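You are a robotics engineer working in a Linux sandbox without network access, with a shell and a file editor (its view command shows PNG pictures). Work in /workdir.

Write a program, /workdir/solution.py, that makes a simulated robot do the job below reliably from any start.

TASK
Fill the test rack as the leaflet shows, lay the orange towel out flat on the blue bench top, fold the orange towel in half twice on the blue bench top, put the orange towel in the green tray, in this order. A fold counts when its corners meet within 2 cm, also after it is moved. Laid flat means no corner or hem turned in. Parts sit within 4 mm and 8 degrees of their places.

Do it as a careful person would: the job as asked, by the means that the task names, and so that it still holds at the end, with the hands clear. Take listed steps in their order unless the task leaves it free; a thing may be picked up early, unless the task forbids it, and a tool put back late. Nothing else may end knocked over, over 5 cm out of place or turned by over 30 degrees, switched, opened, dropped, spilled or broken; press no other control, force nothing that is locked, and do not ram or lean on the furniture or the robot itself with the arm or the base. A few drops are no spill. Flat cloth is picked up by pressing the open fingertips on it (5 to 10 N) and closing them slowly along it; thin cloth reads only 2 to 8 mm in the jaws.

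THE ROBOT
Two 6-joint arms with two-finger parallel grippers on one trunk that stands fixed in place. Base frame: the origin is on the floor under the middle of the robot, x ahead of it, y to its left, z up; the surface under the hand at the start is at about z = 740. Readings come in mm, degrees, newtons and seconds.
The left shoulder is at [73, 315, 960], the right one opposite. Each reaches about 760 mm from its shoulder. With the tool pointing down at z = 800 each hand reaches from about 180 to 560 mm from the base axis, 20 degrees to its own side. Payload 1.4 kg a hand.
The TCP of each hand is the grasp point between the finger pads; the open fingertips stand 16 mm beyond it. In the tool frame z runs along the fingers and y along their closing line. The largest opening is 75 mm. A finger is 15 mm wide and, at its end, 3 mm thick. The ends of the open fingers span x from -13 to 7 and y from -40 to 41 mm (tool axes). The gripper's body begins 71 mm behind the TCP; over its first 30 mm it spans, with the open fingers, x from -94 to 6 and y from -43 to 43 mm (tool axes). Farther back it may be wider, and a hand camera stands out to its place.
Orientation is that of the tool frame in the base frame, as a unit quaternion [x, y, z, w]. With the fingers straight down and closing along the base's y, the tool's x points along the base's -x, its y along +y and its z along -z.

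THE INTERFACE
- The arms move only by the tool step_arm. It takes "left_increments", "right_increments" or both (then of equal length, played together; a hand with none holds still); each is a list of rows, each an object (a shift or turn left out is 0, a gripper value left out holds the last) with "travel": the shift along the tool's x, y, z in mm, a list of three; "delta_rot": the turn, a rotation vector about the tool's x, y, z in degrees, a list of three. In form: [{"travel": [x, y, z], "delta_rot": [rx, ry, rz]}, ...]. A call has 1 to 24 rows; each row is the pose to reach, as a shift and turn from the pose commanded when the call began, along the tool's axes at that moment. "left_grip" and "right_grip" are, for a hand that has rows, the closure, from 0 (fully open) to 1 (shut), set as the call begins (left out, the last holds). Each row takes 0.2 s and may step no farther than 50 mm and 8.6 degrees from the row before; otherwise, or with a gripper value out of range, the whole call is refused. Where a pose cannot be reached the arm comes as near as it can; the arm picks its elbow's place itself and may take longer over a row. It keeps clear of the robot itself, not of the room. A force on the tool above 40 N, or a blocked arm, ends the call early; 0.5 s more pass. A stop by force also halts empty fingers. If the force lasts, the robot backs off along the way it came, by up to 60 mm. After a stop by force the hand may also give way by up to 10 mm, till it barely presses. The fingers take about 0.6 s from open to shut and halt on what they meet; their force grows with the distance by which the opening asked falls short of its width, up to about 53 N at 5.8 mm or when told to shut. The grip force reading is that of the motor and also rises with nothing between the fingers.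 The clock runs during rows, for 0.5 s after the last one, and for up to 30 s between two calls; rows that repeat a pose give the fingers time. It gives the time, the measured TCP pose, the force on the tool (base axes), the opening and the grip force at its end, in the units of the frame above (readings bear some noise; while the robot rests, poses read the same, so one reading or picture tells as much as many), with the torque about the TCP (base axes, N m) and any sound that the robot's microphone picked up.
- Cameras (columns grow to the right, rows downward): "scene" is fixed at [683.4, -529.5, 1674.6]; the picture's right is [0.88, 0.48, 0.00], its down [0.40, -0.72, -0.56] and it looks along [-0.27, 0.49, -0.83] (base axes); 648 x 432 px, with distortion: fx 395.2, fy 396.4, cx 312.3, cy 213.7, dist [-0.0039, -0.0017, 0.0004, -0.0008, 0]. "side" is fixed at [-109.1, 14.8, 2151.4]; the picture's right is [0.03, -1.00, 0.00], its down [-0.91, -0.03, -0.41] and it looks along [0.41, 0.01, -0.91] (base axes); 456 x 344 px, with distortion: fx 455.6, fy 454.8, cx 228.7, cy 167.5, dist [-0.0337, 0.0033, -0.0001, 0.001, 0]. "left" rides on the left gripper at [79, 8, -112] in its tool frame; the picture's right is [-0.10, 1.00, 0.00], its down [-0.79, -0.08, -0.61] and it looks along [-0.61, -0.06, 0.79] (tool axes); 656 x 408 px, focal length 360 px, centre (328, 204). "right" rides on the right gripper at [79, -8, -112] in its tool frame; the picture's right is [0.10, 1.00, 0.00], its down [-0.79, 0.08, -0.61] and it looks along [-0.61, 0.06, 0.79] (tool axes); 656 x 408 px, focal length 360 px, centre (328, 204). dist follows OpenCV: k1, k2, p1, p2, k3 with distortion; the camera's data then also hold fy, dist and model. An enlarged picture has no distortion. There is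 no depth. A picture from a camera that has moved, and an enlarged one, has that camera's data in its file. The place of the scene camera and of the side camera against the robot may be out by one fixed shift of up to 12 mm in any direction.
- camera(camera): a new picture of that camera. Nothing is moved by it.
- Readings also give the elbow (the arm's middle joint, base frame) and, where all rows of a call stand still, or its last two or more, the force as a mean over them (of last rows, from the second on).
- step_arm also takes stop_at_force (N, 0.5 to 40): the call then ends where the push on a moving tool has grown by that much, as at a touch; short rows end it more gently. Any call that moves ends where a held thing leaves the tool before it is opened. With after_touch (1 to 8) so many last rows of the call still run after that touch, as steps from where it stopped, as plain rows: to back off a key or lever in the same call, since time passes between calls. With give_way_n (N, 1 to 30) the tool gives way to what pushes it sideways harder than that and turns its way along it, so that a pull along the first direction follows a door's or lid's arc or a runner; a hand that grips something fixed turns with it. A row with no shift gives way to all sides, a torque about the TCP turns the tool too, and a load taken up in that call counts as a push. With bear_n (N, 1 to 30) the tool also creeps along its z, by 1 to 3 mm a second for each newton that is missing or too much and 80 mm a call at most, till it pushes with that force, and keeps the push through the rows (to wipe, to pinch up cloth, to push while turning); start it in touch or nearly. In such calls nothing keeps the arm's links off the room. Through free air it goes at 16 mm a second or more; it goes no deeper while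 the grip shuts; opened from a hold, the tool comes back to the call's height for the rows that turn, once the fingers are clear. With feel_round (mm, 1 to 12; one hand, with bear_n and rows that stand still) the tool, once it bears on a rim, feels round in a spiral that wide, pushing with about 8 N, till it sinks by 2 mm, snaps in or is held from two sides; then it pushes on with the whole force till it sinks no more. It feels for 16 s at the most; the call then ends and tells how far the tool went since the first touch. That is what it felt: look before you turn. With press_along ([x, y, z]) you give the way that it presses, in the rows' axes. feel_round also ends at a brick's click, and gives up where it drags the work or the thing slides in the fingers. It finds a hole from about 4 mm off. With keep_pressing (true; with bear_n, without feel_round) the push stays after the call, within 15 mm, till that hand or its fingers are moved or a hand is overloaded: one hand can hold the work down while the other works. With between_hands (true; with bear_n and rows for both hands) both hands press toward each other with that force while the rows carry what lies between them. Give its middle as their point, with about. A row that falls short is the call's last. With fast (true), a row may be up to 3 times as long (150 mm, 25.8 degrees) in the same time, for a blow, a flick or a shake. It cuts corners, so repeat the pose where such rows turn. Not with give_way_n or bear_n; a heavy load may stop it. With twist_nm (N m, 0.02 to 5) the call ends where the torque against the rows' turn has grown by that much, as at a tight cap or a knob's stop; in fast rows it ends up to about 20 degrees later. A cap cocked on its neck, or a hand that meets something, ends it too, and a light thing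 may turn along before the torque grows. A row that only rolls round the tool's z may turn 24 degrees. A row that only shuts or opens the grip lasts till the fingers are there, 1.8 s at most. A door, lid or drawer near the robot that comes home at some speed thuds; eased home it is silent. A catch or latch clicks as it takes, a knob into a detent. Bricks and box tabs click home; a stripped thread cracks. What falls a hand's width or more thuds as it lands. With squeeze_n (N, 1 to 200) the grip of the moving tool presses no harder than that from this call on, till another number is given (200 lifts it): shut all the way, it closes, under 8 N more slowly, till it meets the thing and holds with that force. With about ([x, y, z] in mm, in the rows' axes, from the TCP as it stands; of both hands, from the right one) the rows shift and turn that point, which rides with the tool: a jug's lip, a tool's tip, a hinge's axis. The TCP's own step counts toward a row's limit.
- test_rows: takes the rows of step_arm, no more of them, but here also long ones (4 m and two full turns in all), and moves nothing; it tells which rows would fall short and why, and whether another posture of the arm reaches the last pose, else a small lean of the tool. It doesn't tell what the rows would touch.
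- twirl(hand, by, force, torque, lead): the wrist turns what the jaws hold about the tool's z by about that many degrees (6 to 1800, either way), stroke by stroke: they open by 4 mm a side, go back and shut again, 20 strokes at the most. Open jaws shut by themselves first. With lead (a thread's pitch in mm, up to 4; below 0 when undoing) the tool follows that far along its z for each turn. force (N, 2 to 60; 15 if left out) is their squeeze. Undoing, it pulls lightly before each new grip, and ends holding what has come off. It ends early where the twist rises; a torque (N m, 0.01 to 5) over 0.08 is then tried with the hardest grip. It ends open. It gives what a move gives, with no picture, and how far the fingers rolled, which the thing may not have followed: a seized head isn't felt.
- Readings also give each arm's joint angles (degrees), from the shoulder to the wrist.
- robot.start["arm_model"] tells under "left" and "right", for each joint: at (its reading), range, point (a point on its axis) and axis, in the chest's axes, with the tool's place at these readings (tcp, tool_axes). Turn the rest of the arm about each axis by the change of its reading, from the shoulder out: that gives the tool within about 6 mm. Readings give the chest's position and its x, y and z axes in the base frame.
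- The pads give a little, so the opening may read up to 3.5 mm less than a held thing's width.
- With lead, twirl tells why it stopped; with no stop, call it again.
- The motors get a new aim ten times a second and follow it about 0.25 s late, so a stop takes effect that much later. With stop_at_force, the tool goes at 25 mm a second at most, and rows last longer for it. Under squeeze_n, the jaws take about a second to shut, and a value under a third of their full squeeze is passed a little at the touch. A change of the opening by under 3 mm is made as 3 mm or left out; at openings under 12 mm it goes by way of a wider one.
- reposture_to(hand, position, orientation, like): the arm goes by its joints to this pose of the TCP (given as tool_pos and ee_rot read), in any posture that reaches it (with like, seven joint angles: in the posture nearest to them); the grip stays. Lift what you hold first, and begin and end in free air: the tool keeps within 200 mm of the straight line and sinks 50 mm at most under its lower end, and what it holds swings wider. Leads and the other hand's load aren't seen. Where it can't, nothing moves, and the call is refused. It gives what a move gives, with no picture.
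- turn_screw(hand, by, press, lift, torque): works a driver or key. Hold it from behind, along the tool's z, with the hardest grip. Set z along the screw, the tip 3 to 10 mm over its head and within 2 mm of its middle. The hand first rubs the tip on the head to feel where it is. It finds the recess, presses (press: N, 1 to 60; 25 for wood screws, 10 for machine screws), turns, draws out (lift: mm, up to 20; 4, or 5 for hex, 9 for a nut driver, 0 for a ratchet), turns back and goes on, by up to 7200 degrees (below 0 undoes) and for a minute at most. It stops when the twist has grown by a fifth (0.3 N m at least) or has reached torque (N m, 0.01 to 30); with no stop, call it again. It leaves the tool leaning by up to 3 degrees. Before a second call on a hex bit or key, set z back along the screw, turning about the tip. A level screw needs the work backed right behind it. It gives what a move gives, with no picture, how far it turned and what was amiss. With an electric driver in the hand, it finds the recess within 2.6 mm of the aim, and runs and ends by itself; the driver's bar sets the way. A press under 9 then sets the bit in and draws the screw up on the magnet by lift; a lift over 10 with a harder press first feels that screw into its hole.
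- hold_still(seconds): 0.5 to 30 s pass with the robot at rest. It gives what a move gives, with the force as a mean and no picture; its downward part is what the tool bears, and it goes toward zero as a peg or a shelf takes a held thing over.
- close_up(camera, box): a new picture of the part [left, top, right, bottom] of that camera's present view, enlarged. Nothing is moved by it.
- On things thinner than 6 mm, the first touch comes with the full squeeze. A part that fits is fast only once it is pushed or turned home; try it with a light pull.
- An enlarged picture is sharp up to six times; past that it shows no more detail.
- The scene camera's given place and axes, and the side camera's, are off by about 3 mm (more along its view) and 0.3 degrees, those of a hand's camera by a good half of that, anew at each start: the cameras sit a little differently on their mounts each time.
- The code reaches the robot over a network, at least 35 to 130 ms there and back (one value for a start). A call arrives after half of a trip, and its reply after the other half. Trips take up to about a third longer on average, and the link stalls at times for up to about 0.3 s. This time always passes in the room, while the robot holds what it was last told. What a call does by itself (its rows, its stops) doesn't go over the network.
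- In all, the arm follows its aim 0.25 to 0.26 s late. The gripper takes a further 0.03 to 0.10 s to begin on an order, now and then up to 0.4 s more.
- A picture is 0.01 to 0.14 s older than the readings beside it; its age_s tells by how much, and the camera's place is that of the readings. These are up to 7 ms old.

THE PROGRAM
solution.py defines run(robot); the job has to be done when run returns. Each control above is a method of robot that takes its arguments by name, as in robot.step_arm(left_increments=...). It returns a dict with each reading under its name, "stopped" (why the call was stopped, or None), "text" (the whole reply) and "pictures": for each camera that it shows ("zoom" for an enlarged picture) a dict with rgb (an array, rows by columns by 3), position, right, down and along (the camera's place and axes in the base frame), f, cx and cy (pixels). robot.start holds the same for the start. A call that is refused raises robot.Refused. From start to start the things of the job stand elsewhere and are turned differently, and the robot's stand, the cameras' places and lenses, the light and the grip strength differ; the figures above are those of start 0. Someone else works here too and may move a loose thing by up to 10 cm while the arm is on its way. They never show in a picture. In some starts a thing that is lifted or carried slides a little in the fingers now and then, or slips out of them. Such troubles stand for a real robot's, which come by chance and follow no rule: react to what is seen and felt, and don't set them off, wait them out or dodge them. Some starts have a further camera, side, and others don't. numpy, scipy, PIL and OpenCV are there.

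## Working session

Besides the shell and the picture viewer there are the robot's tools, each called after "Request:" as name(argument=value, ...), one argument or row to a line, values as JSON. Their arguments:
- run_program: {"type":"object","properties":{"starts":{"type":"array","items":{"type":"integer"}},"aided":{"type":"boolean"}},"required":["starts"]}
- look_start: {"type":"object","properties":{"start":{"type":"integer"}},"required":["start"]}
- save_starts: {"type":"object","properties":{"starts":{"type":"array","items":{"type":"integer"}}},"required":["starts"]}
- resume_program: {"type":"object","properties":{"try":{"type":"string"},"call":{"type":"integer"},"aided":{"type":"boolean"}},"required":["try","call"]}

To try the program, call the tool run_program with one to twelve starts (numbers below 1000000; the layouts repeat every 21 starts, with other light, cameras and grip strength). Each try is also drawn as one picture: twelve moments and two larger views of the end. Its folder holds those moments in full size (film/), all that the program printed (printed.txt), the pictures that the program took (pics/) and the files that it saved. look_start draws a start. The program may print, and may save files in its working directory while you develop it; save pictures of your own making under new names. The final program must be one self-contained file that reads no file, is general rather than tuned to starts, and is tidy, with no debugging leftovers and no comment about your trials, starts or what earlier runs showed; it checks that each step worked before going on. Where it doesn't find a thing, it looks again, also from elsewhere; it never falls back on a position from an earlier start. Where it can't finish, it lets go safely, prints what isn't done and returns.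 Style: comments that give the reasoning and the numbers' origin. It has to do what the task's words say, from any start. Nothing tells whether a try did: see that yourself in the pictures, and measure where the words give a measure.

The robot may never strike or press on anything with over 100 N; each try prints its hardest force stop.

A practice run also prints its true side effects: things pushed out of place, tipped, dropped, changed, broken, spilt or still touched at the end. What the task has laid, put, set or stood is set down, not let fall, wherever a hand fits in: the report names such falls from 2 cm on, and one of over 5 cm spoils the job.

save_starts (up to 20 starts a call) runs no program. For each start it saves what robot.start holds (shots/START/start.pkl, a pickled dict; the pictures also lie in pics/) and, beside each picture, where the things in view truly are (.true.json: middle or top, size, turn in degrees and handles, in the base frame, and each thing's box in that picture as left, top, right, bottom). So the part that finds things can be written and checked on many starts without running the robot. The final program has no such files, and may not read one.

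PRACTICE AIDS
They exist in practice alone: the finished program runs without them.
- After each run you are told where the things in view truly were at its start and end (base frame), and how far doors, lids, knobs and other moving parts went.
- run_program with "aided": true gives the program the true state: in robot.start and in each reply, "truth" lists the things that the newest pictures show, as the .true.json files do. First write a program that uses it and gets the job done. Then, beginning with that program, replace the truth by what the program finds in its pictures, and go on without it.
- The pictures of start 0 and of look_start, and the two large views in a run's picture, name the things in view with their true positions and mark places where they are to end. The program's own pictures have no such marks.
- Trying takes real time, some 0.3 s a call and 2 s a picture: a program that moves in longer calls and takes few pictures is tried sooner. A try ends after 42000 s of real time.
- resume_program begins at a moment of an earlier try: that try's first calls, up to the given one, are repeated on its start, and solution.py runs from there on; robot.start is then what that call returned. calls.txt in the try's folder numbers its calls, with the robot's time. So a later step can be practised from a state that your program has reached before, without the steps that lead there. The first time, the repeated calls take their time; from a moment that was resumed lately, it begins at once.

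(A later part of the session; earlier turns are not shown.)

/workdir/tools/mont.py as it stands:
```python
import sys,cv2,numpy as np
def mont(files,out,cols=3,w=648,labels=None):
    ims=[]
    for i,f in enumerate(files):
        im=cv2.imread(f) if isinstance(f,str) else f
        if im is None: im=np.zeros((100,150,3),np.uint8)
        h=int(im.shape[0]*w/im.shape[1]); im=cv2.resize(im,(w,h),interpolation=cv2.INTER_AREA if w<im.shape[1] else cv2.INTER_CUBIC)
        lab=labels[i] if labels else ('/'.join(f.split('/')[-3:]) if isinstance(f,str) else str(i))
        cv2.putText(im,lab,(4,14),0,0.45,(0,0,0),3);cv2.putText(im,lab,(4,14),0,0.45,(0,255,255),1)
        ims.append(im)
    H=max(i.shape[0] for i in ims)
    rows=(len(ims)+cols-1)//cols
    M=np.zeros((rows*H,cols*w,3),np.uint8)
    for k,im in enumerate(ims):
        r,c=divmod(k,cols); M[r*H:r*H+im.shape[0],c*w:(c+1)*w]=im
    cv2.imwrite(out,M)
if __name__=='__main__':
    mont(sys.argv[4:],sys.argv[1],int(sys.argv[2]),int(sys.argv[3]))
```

Request:
run_program(
  starts=[0],
  aided=true,
)

```text
start 0: the program ran to its end; ended at 4 s after 12 calls; force stops 0; side effects: none; picture: runs/003_start0/film.png
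truly, at the start (base frame, mm): acidity test bottle middle [392.0, 314.0, 776.0], turned -128.0 degrees; sample vial middle [426.0, 520.0, 770.0], turned -171.0 degrees; ammonia test bottle middle [397.0, 372.0, 776.0], turned 100.0 degrees; sample vial middle [285.0, 208.0, 770.0], turned -103.0 degrees; nitrite test bottle middle [321.0, 422.0, 776.0], turned -164.0 degrees; sample vial middle [501.0, 118.0, 770.0], turned 124.0 degrees; sample cup middle [360.0, 111.0, 765.0], turned 174.0 degrees; orange towel middle [586.0, 337.0, 762.0], its own corners [[588.0, 374.0, 743.0], [655.0, 268.0, 744.0], [582.0, 230.0, 769.0], [496.0, 429.0, 743.0]], 29% lying open; blue bench top top [615.0, -10.0, 740.0], turned -90.0 degrees; green tray top [530.0, -350.0, 744.0], turned -90.0 degrees; test rack middle [345.0, -330.0, 754.0], turned -90.0 degrees
truly, at the end (base frame, mm): acidity test bottle middle [392.0, 314.0, 776.0], turned -128.0 degrees; sample vial middle [426.0, 520.0, 770.0], turned -171.0 degrees; ammonia test bottle middle [397.0, 372.0, 776.0], turned 100.0 degrees; sample vial middle [285.0, 208.0, 770.0], turned -103.0 degrees; nitrite test bottle middle [321.0, 422.0, 776.0], turned -164.0 degrees; sample vial middle [501.0, 118.0, 770.0], turned 124.0 degrees; sample cup middle [360.0, 111.0, 765.0], turned 174.0 degrees; orange towel middle [586.0, 337.0, 762.0], its own corners [[588.0, 374.0, 743.0], [655.0, 268.0, 744.0], [582.0, 230.0, 769.0], [496.0, 429.0, 743.0]], 29% lying open; blue bench top top [615.0, -10.0, 740.0], turned -90.0 degrees; green tray top [530.0, -350.0, 744.0], turned -90.0 degrees; test rack middle [345.0, -330.0, 754.0], turned -90.0 degrees; towel tray middle [530.0, -350.0, 755.0], turned -90.0 degrees
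axes: [[1.0, 0.0, 0.0], [0.0, 1.0, 0.0], [0.0, 0.0, 1.0]]
right hand would fall short: row 5, 6, 7, 8, 9, 10, 11 (row 5: the arm can't take that pose from this posture; short by 42.0 mm and 0.0 degrees; no clear posture reaches the last pose from here)
{'stopped': None, 'text': "right hand would fall short: row 5, 6, 7, 8, 9, 10, 11 (row 5: the arm can't take that pose from this posture; short by 42.0 mm and 0.0 degrees; no clear posture reaches the last pose from here)", 'right hand would fall short': "row 5, 6, 7, 8, 9, 10, 11 (row 5: the arm can't take that pose from this posture; short by 42.0 mm and 0.0 degrees; no clear posture reaches the last pose from here)", 'truth': [{'name': 'acidity test bottle', 'centre': [392.0, 314.0, 776.0], 'size': [25.0, 25.0, 72.0], 'yaw': -128.0, 'tilt': 0, 'foot_top_z': [740.0, 812.0]}, {'name': 'sample vial', 'centre': [426.0, 520.0, 770.0], 'size': [21.0, 21.0, 60.0], 'yaw': -171.0, 'tilt': 0, 'foot_top_z': [740.0, 800.0]}, {'name': 'ammonia test bottle', 'centre': [397.0, 372.0, 776.0], 'size': [25.0, 25.0, 72.0], 'yaw': 100.0, 'tilt': 0, 'foot_top_z': [740.0, 812.0]}, {'name': 'sample vial', 'centre': [285.0, 208.0, 770.0], 'size': [21.0, 21.0, 60.0], 'yaw': -103.0, 'tilt': 0, 'foot_top_z': [740.0, 800.0]}, {'name': 'nitrite test bottle', 'centre': [321.0, 422.0, 776.0], 'size': [25.0, 25.0, 72.0], 'yaw': -164.0, 'tilt': 0, 'foot_top_z': [740.0, 812.0]}, {'name': 'sample vial', 'centre': [501.0, 118.0, 770.0], 'size': [21.0, 21.0, 60.0], 'yaw': 124.0, 'tilt': 0, 'foot_top_z': [740.0, 800.0]}, {'name': 'sample cup', 'centre': [360.0, 111.0, 765.0], 'size': [34.0, 34.0, 50.0], 'yaw': 174.0, 'tilt': 0, 'foot_top_z': [740.0, 790.0]}, {'name': 'orange towel', 'centre': [586.0, 337.0, 762.0], 'corners': [[653.0, 234.0, 743.0], [605.0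, 432.0, 753.0], [497.0, 459.0, 757.0], [509.0, 291.0, 753.0]], 'top_z': 816.0, 'own_corners': [[588.0, 374.0, 743.0], [655.0, 268.0, 744.0], [582.0, 230.0, 769.0], [496.0, 429.0, 743.0]], 'lies_open': 0.29}, {'name': 'blue bench top', 'top': [615.0, -10.0, 740.0], 'size': [1280.0, 700.0], 'yaw': -90.0}, {'name': 'green tray', 'top': [530.0, -350.0, 744.0], 'size': [238.0, 188.0], 'yaw': -90.0}, {'name': 'test rack', 'centre': [345.0, -330.0, 754.0], 'size': [186.0, 86.0, 28.0], 'yaw': -90.0, 'tilt': 0, 'foot_top_z': [740.0, 768.0]}, {'name': 'towel tray', 'centre': [530.0, -350.0, 755.0], 'size': [250.0, 200.0, 30.0], 'yaw': -90.0, 'tilt': 0, 'foot_top_z': [740.0, 770.0]}], 'pictures': {}}
```

```bash
cd /workdir; ls -R runs/003_start0; cut -c1-600 runs/003_start0/printed.txt | head -120; cat runs/003_start0/calls.txt | cut -c1-200; python3 tools/mont.py v/a.png 2 900 runs/003_start0/pics/00[1-5]_zoom.png
```

```text
runs/003_start0:
calls.txt
film
film.png
pics
printed.txt
solution.py

runs/003_start0/film:
00_0s.png
01_0s.png
02_0s.png
03_0s.png
04_0s.png
05_0s.png
06_4s.png
07_4s.png
08_4s.png
09_4s.png
10_4s.png
11_4s.png

runs/003_start0/pics:
000_left.json
000_left.png
000_right.json
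000_right.png
000_scene.json
000_scene.png
000_side.json
000_side.png
001_zoom.json
001_zoom.png
002_zoom.json
002_zoom.png
003_zoom.json
003_zoom.png
004_zoom.json
004_zoom.png
005_zoom.json
005_zoom.png
006_zoom.json
006_zoom.png
007_zoom.json
007_zoom.png
008_zoom.json
008_zoom.png
009_right.json
009_right.png
['stopped', 'text', 'time', 'left_tool_pos', 'left_ee_rot', 'left_ft_force', 'left_moment', 'left_grip_width', 'left_gripper_force', 'left_joint angles', 'left_elbow', 'right_tool_pos', 'right_ee_rot', 'right_ft_force', 'right_moment', 'right_grip_width', 'right_gripper_force', 'right_joint angles', 'right_elbow', 'chest position', 'chest axes', 'truth', 'pictures', 'arm_model']
[{'name': 'acidity test bottle', 'centre': [392.0, 314.0, 776.0], 'size': [25.0, 25.0, 72.0], 'yaw': -128.0, 'tilt': 0, 'foot_top_z': [740.0, 812.0]}, {'name': 'sample vial', 'centre': [426.0, 520.0, 770.0], 'size': [21.0, 21.0, 60.0], 'yaw': -171.0, 'tilt': 0, 'foot_top_z': [740.0, 800.0]}, {'name': 'ammonia test bottle', 'centre': [397.0, 372.0, 776.0], 'size': [25.0, 25.0, 72.0], 'yaw': 100.0, 'tilt': 0, 'foot_top_z': [740.0, 812.0]}, {'name': 'sample vial', 'centre': [285.0, 208.0, 770.0], 'size': [21.0, 21.0, 60.0], 'yaw': -103.0, 'tilt': 0, 'foot_top_z': [740.0, 800.0]}, {'name': 'nitrit
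3.24 times; it has an f, cx and cy of its own
{'position': array([-109.1,   14.8, 2151.4]), 'right': array([ 0.0284, -0.9996,  0.    ]), 'down': array([-0.9139, -0.026 , -0.4052]), 'along': array([ 0.405 ,  0.0115, -0.9142]), 'f': 1477.8, 'cx': 142.4, 'cy': 484.8, 'age_s': 0.027} (347, 456, 3)
taken
time: 2.0
left_tool_pos: [209.5, 516.4, 970.1]
left_ee_rot: [-0.006, 1.0, 0.003, -0.002]
left_ft_force: [0.0, 0.1, -1.0]
left_moment: [0.0, -0.01, -0.04]
left_grip_width: 75.0
left_gripper_force: 0.1
left_joint angles: [-48.0, 4.0, 0.0, 102.8, 73.1, 90.4, -47.4]
left_elbow: [86.1, 328.0, 1222.8]
right_tool_pos: [267.9, -41.8, 931.3]
right_ee_rot: [-0.006, 1.0, 0.003, 0.003]
right_ft_force: [0.1, 1.1, 2.1]
right_moment: [-0.03, 0.03, -0.02]
right_grip_width: 75.0
right_gripper_force: 0.1
right_joint angles: [45.8, 19.9, 0.0, 92.2, 67.5, 90.1, 45.1]
right_elbow: [137.0, -221.2, 1208.0]
right joints allow a turn about the tool's z of: [70.0, -170.0]
chest position: [-0.1, -0.1, 960.1]
chest axes: [[1.0, 0.0, 0.0], [0.0, 1.0, 0.0], [0.0, 0.0, 1.0]]
dict_keys(['stopped', 'text', 'time', 'left_tool_pos', 'left_ee_rot', 'left_ft_force', 'left_moment', 'left_grip_width', 'left_gripper_force', 'left_joint angles', 'left_elbow', 'right_tool_pos', 'right_ee_rot', 'right_ft_force', 'right_moment', 'right_grip_width', 'right_gripper_force', 'right_joint angles', 'right_elbow', "right joints allow a turn about the tool's z of", 'chest position', 'chest axes', 'truth', 'pictures']) dict_keys([])
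time: 3.5
left_tool_pos: [209.5, 516.4, 970.1]
left_ee_rot: [-0.006, 1.0, 0.003, -0.002]
left_ft_force: [-0.5, -0.4, 0.3]
left_mean force: [-0.04, -0.14, -0.05]
left_moment: [0.01, -0.01, 0.0]
left_grip_width: 75.0
left_gripper_force: 0.0
left_joint angles: [-48.0, 4.0, 0.0, 102.8, 73.1, 90.4, -47.4]
left_elbow: [86.1, 328.0, 1222.8]
right_tool_pos: [269.2, -40.3, 930.7]
right_ee_rot: [-0.006, 1.0, 0.005, 0.005]
right_ft_force: [0.3, 0.6, 2.3]
right_mean force: [0.41, 1.25, 2.4]
right_moment: [-0.02, 0.04, -0.02]
right_grip_width: 75.0
right_gripper_force: 0.1
right_joint angles: [45.8, 19.9, 0.0, 92.2, 67.0, 90.1, 45.1]
right_elbow: [137.0, -221.2, 1208.0]
chest position: [-0.1, -0.1, 960.1]
chest axes: [[1.0, 0.0, 0.0], [0.0, 1.0, 0.0], [0.0, 0.0, 1.0]]
right hand would fall short: row 5, 6, 7, 8, 9, 10, 11 (row 5: the arm can't take that pose from this posture; short by 42.0 mm and 0.0 degrees; no clear posture reaches the last pose from here)
{'stopped': None, 'text': "right hand would fall short: row 5, 6, 7, 8, 9, 10, 11 (row 5: the arm can't take that pose from this posture; short by 42.0 mm and 0.0 degrees; no clear posture reaches the last pose from here)", 'right hand would fall short': "row 5, 6, 7, 8, 9, 10, 11 (row 5: the arm can't take that pose from this posture; short by 42.0 mm and 0.0 degrees; no clear posture reaches the last pose from here)", 'truth': [{'name': 'acidity test bottle', 'centre': [392.0, 314.0, 776.0], 'size': [25.0, 25.0, 72.0], 'yaw': -128.0, 'tilt': 0, 'foot_top_z': [740.0, 812.0]}, {'name': 'sample
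1 0.1 s close_up
2 0.1 s close_up
3 0.1 s close_up
4 0.2 s close_up
5 0.2 s close_up
6 0.3 s close_up
7 0.3 s close_up
8 0.4 s close_up
9 0.4 s camera
10 2.0 s step_arm
11 3.5 s hold_still
12 3.6 s test_rows
```

View /workdir/v/a.png

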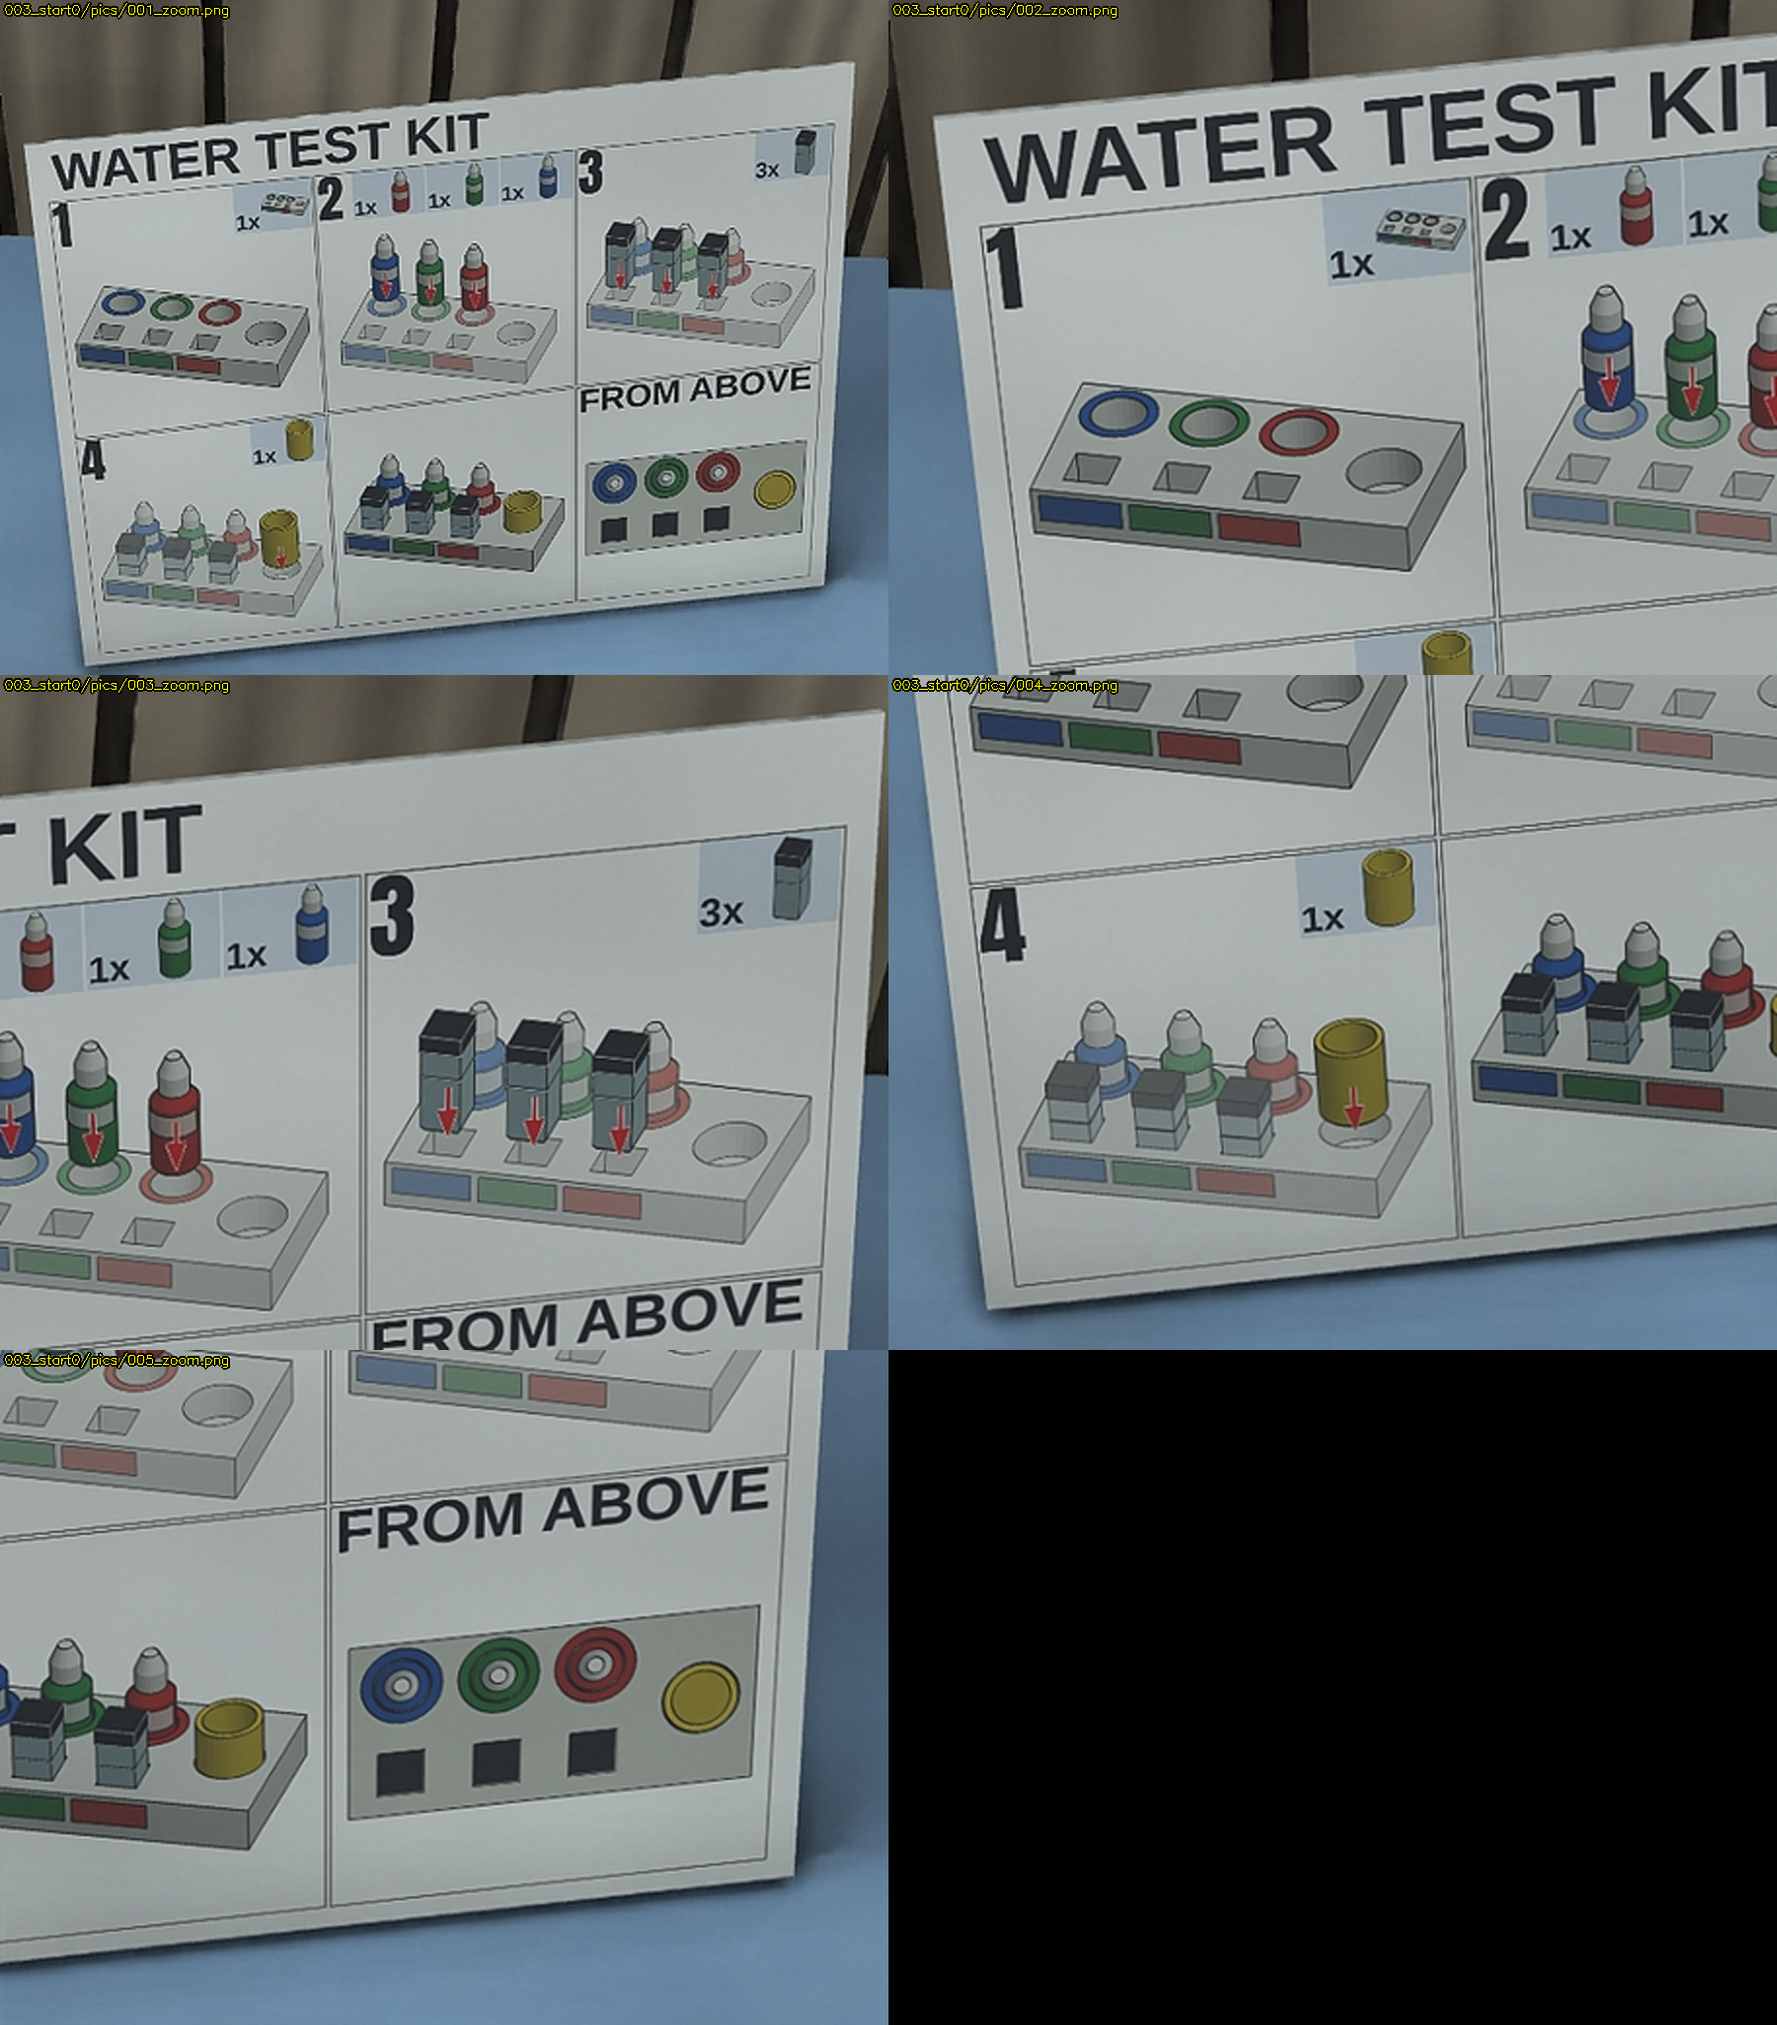

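```bash
cd /workdir; python3 tools/mont.py v/b.png 2 800 runs/003_start0/pics/00[6-8]_zoom.png runs/003_start0/pics/009_right.png
```

```text
(no output)
```

View /workdir/v/b.png

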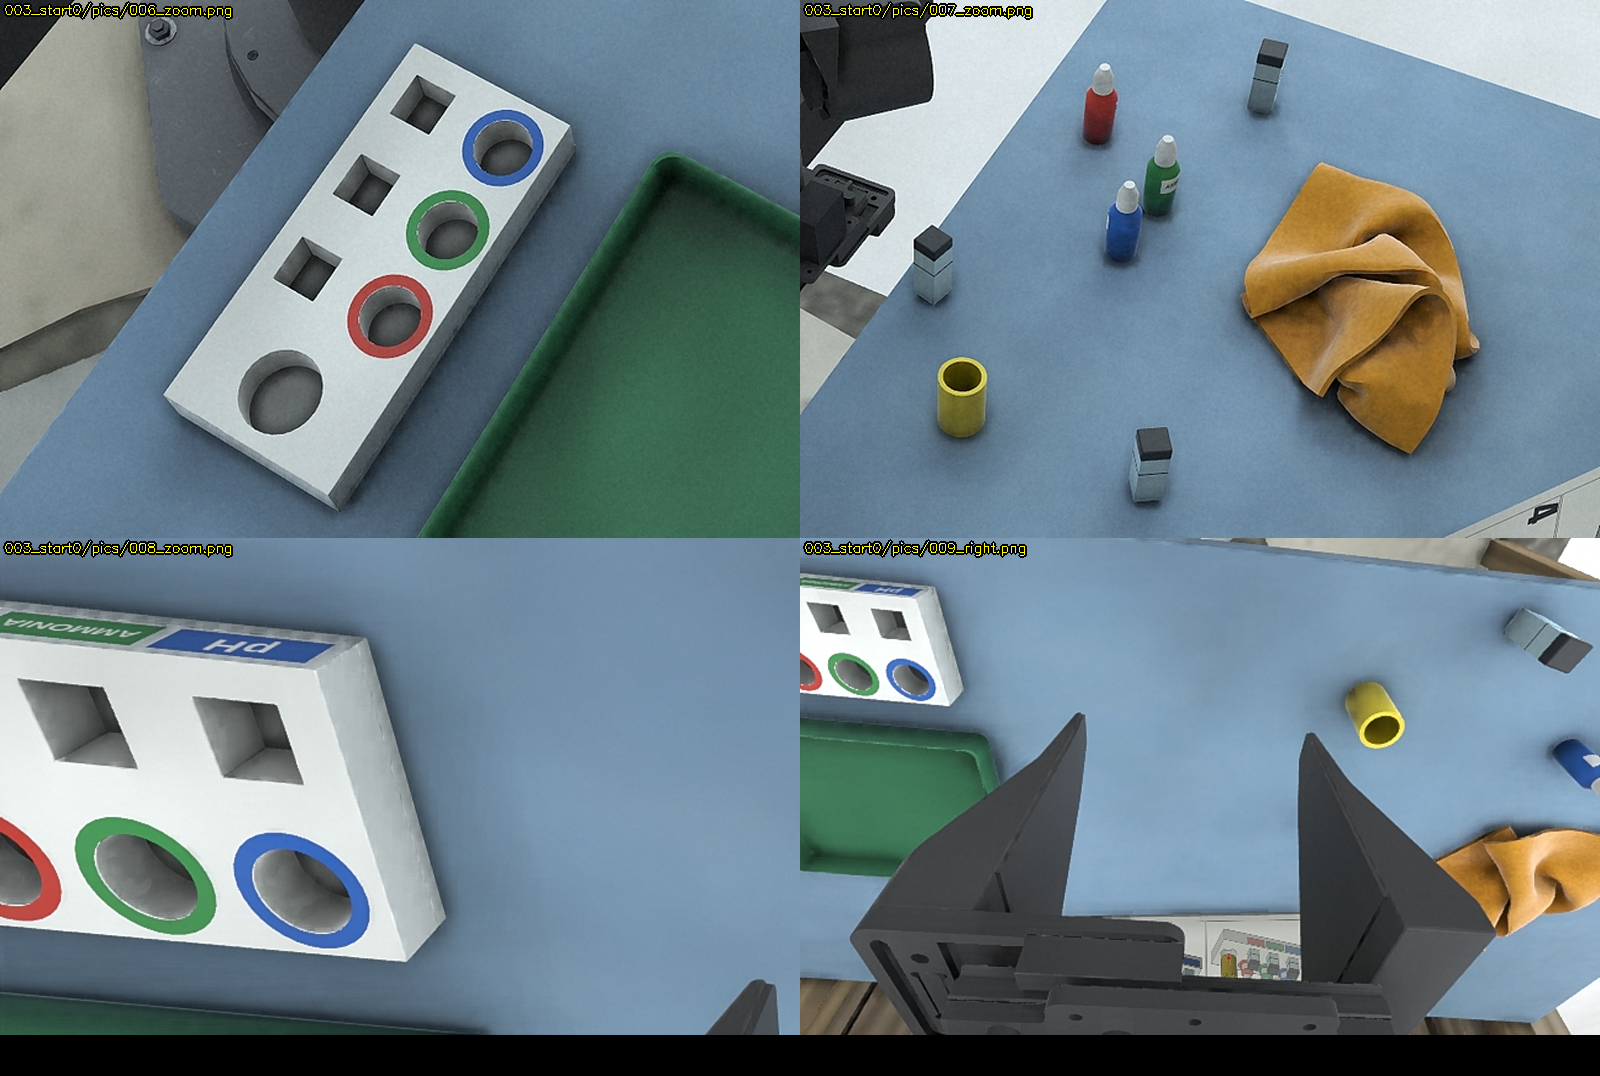

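```bash
cd /workdir; cat > tools/u.py <<'E'
import numpy as np, cv2, json, pickle, glob, os
def loadpic(path):
    d=json.load(open(path[:-4]+'.json'))
    d={k:(np.array(v) if isinstance(v,list) else v) for k,v in d.items()}
    d['rgb']=cv2.imread(path)[:,:,::-1].copy()
    return d
def proj(p,X):
    X=np.asarray(X,float); R=np.array([p['right'],p['down'],p['along']])
    c=(X-p['position'])@R.T
    x=c[...,0]/c[...,2]; y=c[...,1]/c[...,2]
    if 'dist' in p:
        k1,k2,p1,p2,k3=p['dist']; r2=x*x+y*y; q=1+k1*r2+k2*r2**2+k3*r2**3
        x,y=x*q+2*p1*x*y+p2*(r2+2*x*x), y*q+p1*(r2+2*y*y)+2*p2*x*y
    return np.stack([p['f']*x+p['cx'],p.get('fy',p['f'])*y+p['cy']],-1)
def ray(p,uv):
    uv=np.asarray(uv,float); R=np.array([p['right'],p['down'],p['along']])
    x=(uv[...,0]-p['cx'])/p['f']; y=(uv[...,1]-p['cy'])/p.get('fy',p['f'])
    return np.stack([x,y,np.ones_like(x)],-1)@R
def onz(p,uv,z):
    d=ray(p,uv); return p['position']+d*((z-p['position'][2])/d[...,2])[...,None]
def rect(p,x0,x1,y0,y1,z,res):
    # rows: x descending, cols: y descending
    xs=np.arange(x1,x0,-res); ys=np.arange(y1,y0,-res)
    X,Y=np.meshgrid(xs,ys,indexing='ij')
    uv=proj(p,np.stack([X,Y,np.full_like(X,z)],-1)).astype(np.float32)
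    return cv2.remap(p['rgb'],uv[...,0],uv[...,1],cv2.INTER_CUBIC)
def save(f,rgb): cv2.imwrite(f,np.ascontiguousarray(rgb[:,:,::-1]) if rgb.ndim==3 else rgb)
def truth(i):
    seen={}
    for f in glob.glob(f'/workdir/shots/{i}/pics/*.true.json'):
        for t in json.load(open(f))['things']:
            seen[(t['name'],tuple(t.get('centre',t.get('top'))))]=t
    return [seen[k] for k in sorted(seen)]
def start(i): return pickle.load(open(f'/workdir/shots/{i}/start.pkl','rb'))
E
python3 - <<'E'
import sys; sys.path.insert(0,'tools')
from u import *
p=loadpic('runs/003_start0/pics/006_zoom.png')
im=rect(p,280,410,-440,-220,768.,0.2)
for k in range(0,1100,50): cv2.line(im,(k,0),(k,8),(255,0,0),1); cv2.line(im,(0,k),(8,k),(255,0,0),1)
save('v/a.png',im)
for i in range(20,40):
    T=truth(i); s=start(i)
    print(i,list(s['pictures']),[ (t['name'][:6],t.get('centre',t.get('top')),t.get('yaw')) for t in T if t['name'] in('blue bench top','test rack','orange towel','sample cup')], s['pictures']['scene']['position'])
for i in (0,21,1,22):
    print([t for t in truth(i) if 'orange' in t['name']])
E
```

```text
20 ['scene', 'right', 'left', 'side'] [('blue b', [565.0, 40.0, 740.0], -90.0), ('orange', [489.0, 398.0, 762.0], None), ('sample', [277.0, 129.0, 765.0], -179.0), ('test r', [295.0, -280.0, 754.0], -90.0)] [ 910.9 -206.8 1642.4]
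21 ['scene', 'right', 'left', 'side'] [('blue b', [615.0, -10.0, 740.0], -90.0), ('orange', [586.0, 338.0, 762.0], None), ('sample', [360.0, 111.0, 765.0], 174.0), ('test r', [345.0, -330.0, 754.0], -90.0)] [-342.3 1226.9 1922.1]
22 ['scene', 'right', 'left', 'side'] [('blue b', [715.0, -10.0, 740.0], -90.0), ('orange', [693.0, 331.0, 762.0], None), ('sample', [548.0, 113.0, 765.0], -94.0), ('test r', [445.0, -330.0, 754.0], -90.0)] [ 893.8 -509.6 1635.1]
23 ['scene', 'right', 'left', 'side'] [('blue b', [565.0, 140.0, 740.0], -90.0), ('orange', [499.0, 417.0, 762.0], None), ('sample', [356.0, 570.0, 765.0], 17.0), ('test r', [295.0, -180.0, 754.0], -90.0)] [ 553.2 -584.6 1498.1]
24 ['scene', 'right', 'left', 'side'] [('blue b', [565.0, 40.0, 740.0], -90.0), ('orange', [521.0, 330.0, 762.0], None), ('sample', [266.0, 545.0, 765.0], -128.0), ('test r', [295.0, -280.0, 754.0], -90.0)] [ 665.3 -705.8 1401.8]
25 ['scene', 'right', 'left', 'side'] [('blue b', [665.0, 40.0, 740.0], -90.0), ('orange', [604.0, 316.0, 761.0], None), ('sample', [347.0, 365.0, 765.0], -15.0), ('test r', [395.0, -280.0, 754.0], -90.0)] [ 729.2  687.2 1625.6]
26 ['scene', 'right', 'left', 'side'] [('blue b', [615.0, -10.0, 740.0], -90.0), ('orange', [486.0, 238.0, 761.0], None), ('sample', [391.0, 123.0, 765.0], -116.0), ('test r', [345.0, -330.0, 754.0], -90.0)] [ 563.3  770.5 1513.5]
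27 ['scene', 'right', 'left', 'side'] [('blue b', [665.0, -10.0, 740.0], -90.0), ('orange', [581.0, 256.0, 763.0], None), ('sample', [478.0, 155.0, 765.0], -84.0), ('test r', [395.0, -330.0, 754.0], -90.0)] [  438.6 -1122.4  1573.7]
28 ['scene', 'right', 'left', 'side'] [('blue b', [665.0, 40.0, 740.0], -90.0), ('orange', [573.0, 321.0, 762.0], None), ('sample', [355.0, 370.0, 765.0], 155.0), ('test r', [395.0, -280.0, 754.0], -90.0)] [  92.7  885.1 1434.8]
29 ['scene', 'right', 'left', 'side'] [('blue b', [665.0, 40.0, 740.0], -90.0), ('orange', [647.0, 346.0, 761.0], None), ('sample', [438.0, 125.0, 765.0], 31.0), ('test r', [395.0, -280.0, 754.0], -90.0)] [ 309.6 -702.8 1470.5]
30 ['scene', 'right', 'left', 'side'] [('blue b', [665.0, 40.0, 740.0], -90.0), ('orange', [598.0, 319.0, 761.0], None), ('sample', [385.0, 285.0, 765.0], 109.0), ('test r', [395.0, -280.0, 754.0], -90.0)] [-161.4 1103.6 2211.1]
31 ['scene', 'right', 'left', 'side'] [('blue b', [565.0, 40.0, 740.0], -90.0), ('orange', [511.0, 342.0, 761.0], None), ('sample', [351.0, 296.0, 765.0], 107.0), ('test r', [295.0, -280.0, 754.0], -90.0)] [  -6.2 1532.2 1739.7]
32 ['scene', 'right', 'left', 'side'] [('blue b', [615.0, -10.0, 740.0], -90.0), ('orange', [582.0, 343.0, 762.0], None), ('sample', [451.0, 156.0, 765.0], -17.0), ('test r', [345.0, -330.0, 754.0], -90.0)] [ 273.6  876.5 1501.4]
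33 ['scene', 'right', 'left', 'side'] [('blue b', [665.0, 40.0, 740.0], -90.0), ('orange', [604.0, 329.0, 763.0], None), ('sample', [368.0, 332.0, 765.0], 14.0), ('test r', [395.0, -280.0, 754.0], -90.0)] [1005.4 -320.2 1679.9]
34 ['scene', 'right', 'left', 'side'] [('blue b', [515.0, 190.0, 740.0], -90.0), ('orange', [446.0, 458.0, 762.0], None), ('sample', [279.0, 416.0, 765.0], -15.0), ('test r', [245.0, -130.0, 754.0], -90.0)] [ 799.6 -280.2 1589.3]
35 ['scene', 'right', 'left', 'side'] [('blue b', [615.0, 90.0, 740.0], -90.0), ('orange', [586.0, 375.0, 762.0], None), ('sample', [334.0, 255.0, 765.0], 17.0), ('test r', [345.0, -230.0, 754.0], -90.0)] [ -67. 1513. 1822.]
36 ['scene', 'right', 'left', 'side'] [('blue b', [565.0, 40.0, 740.0], -90.0), ('orange', [501.0, 398.0, 760.0], None), ('sample', [333.0, 210.0, 765.0], -168.0), ('test r', [295.0, -280.0, 754.0], -90.0)] [ 804.5  518.7 1707.6]
37 ['scene', 'right', 'left', 'side'] [('blue b', [565.0, 40.0, 740.0], -90.0), ('orange', [517.0, 315.0, 761.0], None), ('sample', [262.0, 305.0, 765.0], -43.0), ('test r', [295.0, -280.0, 754.0], -90.0)] [ 897.9 -476.7 1580.5]
38 ['scene', 'right', 'left', 'side'] [('blue b', [615.0, -10.0, 740.0], -90.0), ('orange', [568.0, 289.0, 762.0], None), ('sample', [378.0, 125.0, 765.0], 15.0), ('test r', [345.0, -330.0, 754.0], -90.0)] [ 478.   849.3 1486.4]
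39 ['scene', 'right', 'left', 'side'] [('blue b', [615.0, 90.0, 740.0], -90.0), ('orange', [567.0, 361.0, 760.0], None), ('sample', [303.0, 329.0, 765.0], -88.0), ('test r', [345.0, -230.0, 754.0], -90.0)] [-465.9 1827.  2086.4]
[{'name': 'orange towel', 'centre': [586.0, 337.0, 762.0], 'corners': [[653.0, 234.0, 743.0], [605.0, 432.0, 753.0], [497.0, 459.0, 757.0], [509.0, 291.0, 753.0]], 'top_z': 816.0, 'own_corners': [[588.0, 374.0, 743.0], [655.0, 268.0, 744.0], [582.0, 230.0, 769.0], [496.0, 429.0, 743.0]], 'lies_open': 0.29, 'box': [244, 266, 302, 351]}]
[{'name': 'orange towel', 'centre': [586.0, 338.0, 762.0], 'corners': [[653.0, 234.0, 743.0], [605.0, 432.0, 753.0], [497.0, 459.0, 757.0], [508.0, 291.0, 753.0]], 'top_z': 816.0, 'own_corners': [[588.0, 374.0, 743.0], [654.0, 269.0, 744.0], [582.0, 231.0, 769.0], [496.0, 429.0, 743.0]], 'lies_open': 0.29, 'box': [358, 136, 552, 265]}]
[{'name': 'orange towel', 'centre': [693.0, 331.0, 762.0], 'corners': [[747.0, 216.0, 743.0], [721.0, 420.0, 751.0], [625.0, 468.0, 743.0], [596.0, 321.0, 772.0]], 'top_z': 818.0, 'own_corners': [[704.0, 366.0, 743.0], [755.0, 250.0, 744.0], [684.0, 229.0, 778.0], [619.0, 435.0, 744.0]], 'lies_open': 0.28, 'box': [235, 306, 332, 383]}]
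[{'name': 'orange towel', 'centre': [693.0, 331.0, 762.0], 'corners': [[747.0, 216.0, 743.0], [721.0, 420.0, 751.0], [625.0, 468.0, 743.0], [596.0, 321.0, 772.0]], 'top_z': 818.0, 'own_corners': [[704.0, 366.0, 743.0], [755.0, 250.0, 744.0], [684.0, 229.0, 778.0], [619.0, 435.0, 744.0]], 'lies_open': 0.28, 'box': [319, 252, 438, 346]}]
```

View /workdir/v/a.png

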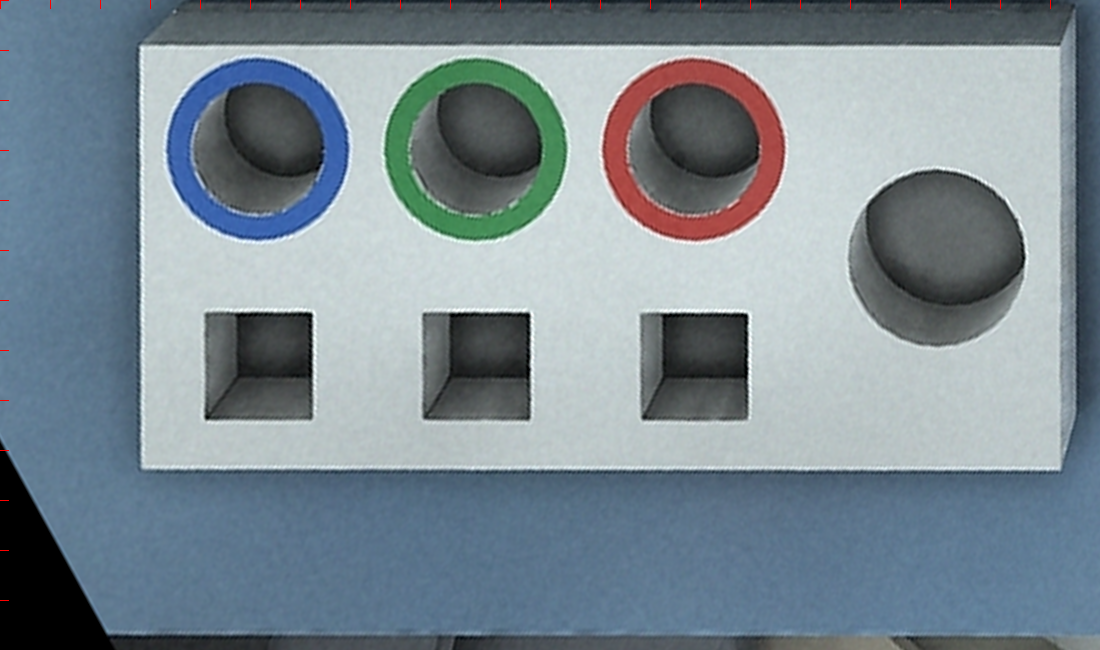

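```bash
cd /workdir
python3 - <<'E'
import sys; sys.path.insert(0,'tools')
from u import *
from scipy.spatial.transform import Rotation as Ro
np.set_printoptions(precision=2,suppress=True,linewidth=200)
for i in (0,1,3,6,13,17,25):
    s=start(i); print(i,s['chest position'])
    for h in ('left','right'):
        m=s['arm_model'][h]; P=np.array(m['point']); A=np.array(m['axis']); q=np.radians(m['at']); tcp=np.array(m['tcp']); T=np.array(m['tool_axes']).T
        # bring to reference config
        ref=np.radians([0,0,0,90,90,90,0])
        pts=P.copy(); ax=A.copy()
        for j in range(7):
            if not A[j].any(): continue
            R=Ro.from_rotvec(ax[j]*(ref[j]-q[j])).as_matrix()
            pts[j+1:]=(pts[j+1:]-pts[j])@R.T+pts[j]; ax[j+1:]=ax[j+1:]@R.T; tcp=R@(tcp-pts[j])+pts[j]; T=R@T
        print(h,pts[[0,1,3,4,5,6]].ravel(),tcp,Ro.from_matrix(T@np.diag([-1,1,-1])).as_rotvec(degrees=True))
        if i==0: print(ax)
        p=s['pictures'][h]; Rt=Ro.from_quat(s[h+'_ee_rot']).as_matrix()
        print('   cam',Rt.T@(p['position']-np.array(s[h+'_tool_pos'])), (np.array([p['right'],p['down'],p['along']])@Rt).round(3).ravel().tolist(),p['f'])
E
```

```text
0 [-0.1, -0.1, 960.1]
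left [ 60.   300.   -40.9   80.04 300.    -0.    79.95 299.97 264.03 325.02 299.99 323.96 364.49 300.02 249.96 325.05 299.99 214.65] [281.04 299.93  83.69] [ 0.    0.01 -0.  ]
[[ 0.  0. -1.]
 [ 0.  1.  0.]
 [ 0.  0.  0.]
 [ 0.  1.  0.]
 [ 0.  1. -0.]
 [ 1. -0. -0.]
 [ 0.  0.  1.]]
   cam [  79.09    7.27 -112.95] [-0.097, 0.995, -0.0, -0.787, -0.077, -0.612, -0.609, -0.059, 0.791] 360.4
right [  60.   -300.    -40.9    80.01 -299.94    0.     79.98 -299.97  263.95  324.98 -299.95  323.95  364.56 -299.96  250.03  325.01 -299.98  214.65] [ 280.98 -299.97   83.69] [-0.  0.  0.]
[[ 0.  0.  1.]
 [-0.  1.  0.]
 [ 0.  0.  0.]
 [-0.  1.  0.]
 [-0.  1.  0.]
 [-1. -0.  0.]
 [-0. -0. -1.]]
   cam [  79.48   -8.25 -112.96] [0.097, 0.995, 0.001, -0.788, 0.077, -0.611, -0.608, 0.059, 0.792] 360.4
1 [0.1, -0.1, 959.9]
left [ 60.   300.   -40.9   80.01 299.96   0.    79.94 299.98 264.01 325.06 299.99 324.04 364.46 299.98 250.05 325.01 300.06 214.74] [281.04 300.03  83.75] [-0.  0.  0.]
   cam [  79.76    7.9  -112.85] [-0.098, 0.995, -0.001, -0.786, -0.078, -0.613, -0.61, -0.059, 0.79] 360.4
right [  60.   -300.    -40.9    79.95 -299.98    0.     80.03 -299.99  264.03  325.05 -299.95  324.06  364.51 -299.99  249.99  324.99 -300.    214.76] [ 281.01 -300.02   83.72] [-0.  0. -0.]
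   cam [  79.66   -6.97 -112.64] [0.098, 0.995, -0.0, -0.788, 0.077, -0.611, -0.608, 0.06, 0.791] 360.4
3 [-0.0, 0.0, 959.9]
left [ 60.   300.   -40.9   80.02 299.97   0.    80.05 300.   264.   325.06 299.98 323.96 364.49 300.07 250.   324.99 300.05 214.66] [281.01 300.    83.71] [-0.  0. -0.]
   cam [  79.75    7.53 -113.28] [-0.098, 0.995, -0.001, -0.786, -0.078, -0.613, -0.61, -0.059, 0.79] 360.4
right [  60.   -300.    -40.9    80.01 -299.92    0.     79.98 -299.99  264.02  325.01 -299.9   324.    364.54 -299.95  249.98  324.98 -299.93  214.7 ] [ 281.05 -299.93   83.74] [-0. -0.  0.]
   cam [  79.72   -7.19 -113.11] [0.096, 0.995, -0.001, -0.788, 0.075, -0.611, -0.608, 0.06, 0.791] 360.4
6 [-0.1, -0.2, 959.9]
left [ 60.   300.   -40.9   80.04 299.99   0.    79.97 299.95 264.03 324.99 299.99 324.01 364.47 299.95 250.   324.99 299.94 214.71] [281.   299.99  83.74] [ 0.    0.01 -0.  ]
   cam [  79.38    8.11 -112.9 ] [-0.097, 0.995, 0.001, -0.788, -0.077, -0.611, -0.607, -0.06, 0.792] 360.4
right [  60.   -300.    -40.9    80.01 -299.97    0.     79.99 -299.95  264.04  325.01 -299.91  323.96  364.5  -299.99  250.    324.98 -300.03  214.66] [ 280.99 -299.97   83.65] [-0.    0.    0.01]
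   cam [  79.1    -7.29 -112.99] [0.096, 0.995, -0.001, -0.788, 0.075, -0.611, -0.608, 0.06, 0.792] 360.4
13 [0.1, -0.1, 960.1]
left [ 60.   300.   -40.9   80.   300.01   0.    79.95 299.94 263.95 325.01 300.   324.01 364.45 300.   250.05 325.01 300.01 214.71] [281.08 300.01  83.72] [-0. -0.  0.]
   cam [  79.19    8.72 -113.24] [-0.098, 0.995, 0.001, -0.787, -0.077, -0.612, -0.609, -0.061, 0.79] 360.4
right [  60.   -300.    -40.9    79.99 -299.98   -0.     80.03 -299.94  264.01  325.   -300.04  324.03  364.47 -300.04  250.05  325.02 -300.05  214.73] [ 281.02 -300.04   83.76] [ 0.01 -0.    0.  ]
   cam [  78.58   -6.87 -113.03] [0.095, 0.995, -0.002, -0.788, 0.074, -0.611, -0.608, 0.06, 0.792] 360.4
17 [-0.1, 0.0, 959.8]
left [ 60.   300.   -40.9   79.98 299.95  -0.    79.98 299.98 263.97 325.   299.98 323.99 364.5  299.96 250.02 324.99 300.01 214.69] [281.03 300.    83.69] [-0.   -0.   -0.01]
   cam [  78.97    6.98 -113.21] [-0.097, 0.995, -0.003, -0.787, -0.078, -0.612, -0.609, -0.057, 0.791] 360.4
right [  60.   -300.    -40.9    80.01 -299.96    0.     80.02 -299.93  263.97  325.05 -299.97  324.04  364.49 -299.94  250.05  324.98 -299.98  214.74] [ 281.06 -300.     83.71] [-0.   -0.    0.01]
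   cam [  79.27   -8.73 -113.16] [0.097, 0.995, -0.002, -0.787, 0.075, -0.612, -0.609, 0.062, 0.791] 360.4
25 [-0.1, -0.0, 960.1]
left [ 60.   300.   -40.9   80.   299.95   0.    80.05 299.94 263.96 325.03 299.98 323.98 364.55 300.03 250.   325.   300.05 214.68] [281.05 300.02  83.67] [ 0.   -0.01  0.  ]
   cam [  78.63    8.4  -113.27] [-0.098, 0.995, 0.0, -0.786, -0.077, -0.614, -0.611, -0.06, 0.789] 360.4
right [  60.   -300.    -40.9    80.01 -299.95    0.     80.03 -300.02  263.95  325.01 -299.99  324.    364.52 -300.02  249.95  325.01 -300.03  214.7 ] [ 280.93 -299.99   83.72] [0. 0. 0.]
   cam [  78.08   -7.47 -113.3 ] [0.097, 0.995, -0.0, -0.787, 0.076, -0.613, -0.61, 0.059, 0.79] 360.4
```

```bash
cd /workdir; python3 - <<'E'
import sys; sys.path.insert(0,'tools')
from u import *
from mont import mont
ims=[];labs=[]
for i in (0,2,3,4,5,13,21,23):
    s=start(i); T=truth(i)
    p=s['pictures']['right']; im=p['rgb'][:,:,::-1].copy()
    for t in T:
        if t['name']=='test rack':
            c=np.array(t['centre'])+[0,0,14]
            pts=c+np.array([[43,93,0],[43,-93,0],[-43,-93,0],[-43,93,0]])
            cv2.polylines(im,[np.int32(proj(p,pts)*16)],True,(0,0,255),1,16,4)
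        elif 'size' in t and 'foot_top_z' in t and t['size'][0]<40:
            c=t['centre']; a=proj(p,[[c[0],c[1],z] for z in t['foot_top_z']])
            cv2.polylines(im,[np.int32(a*16)],False,(255,0,255),1,16,4)
    ims.append(im); labs.append(str(i))
mont(ims,'v/a.png',3,656,labs)
E
```

```text
(no output)
```

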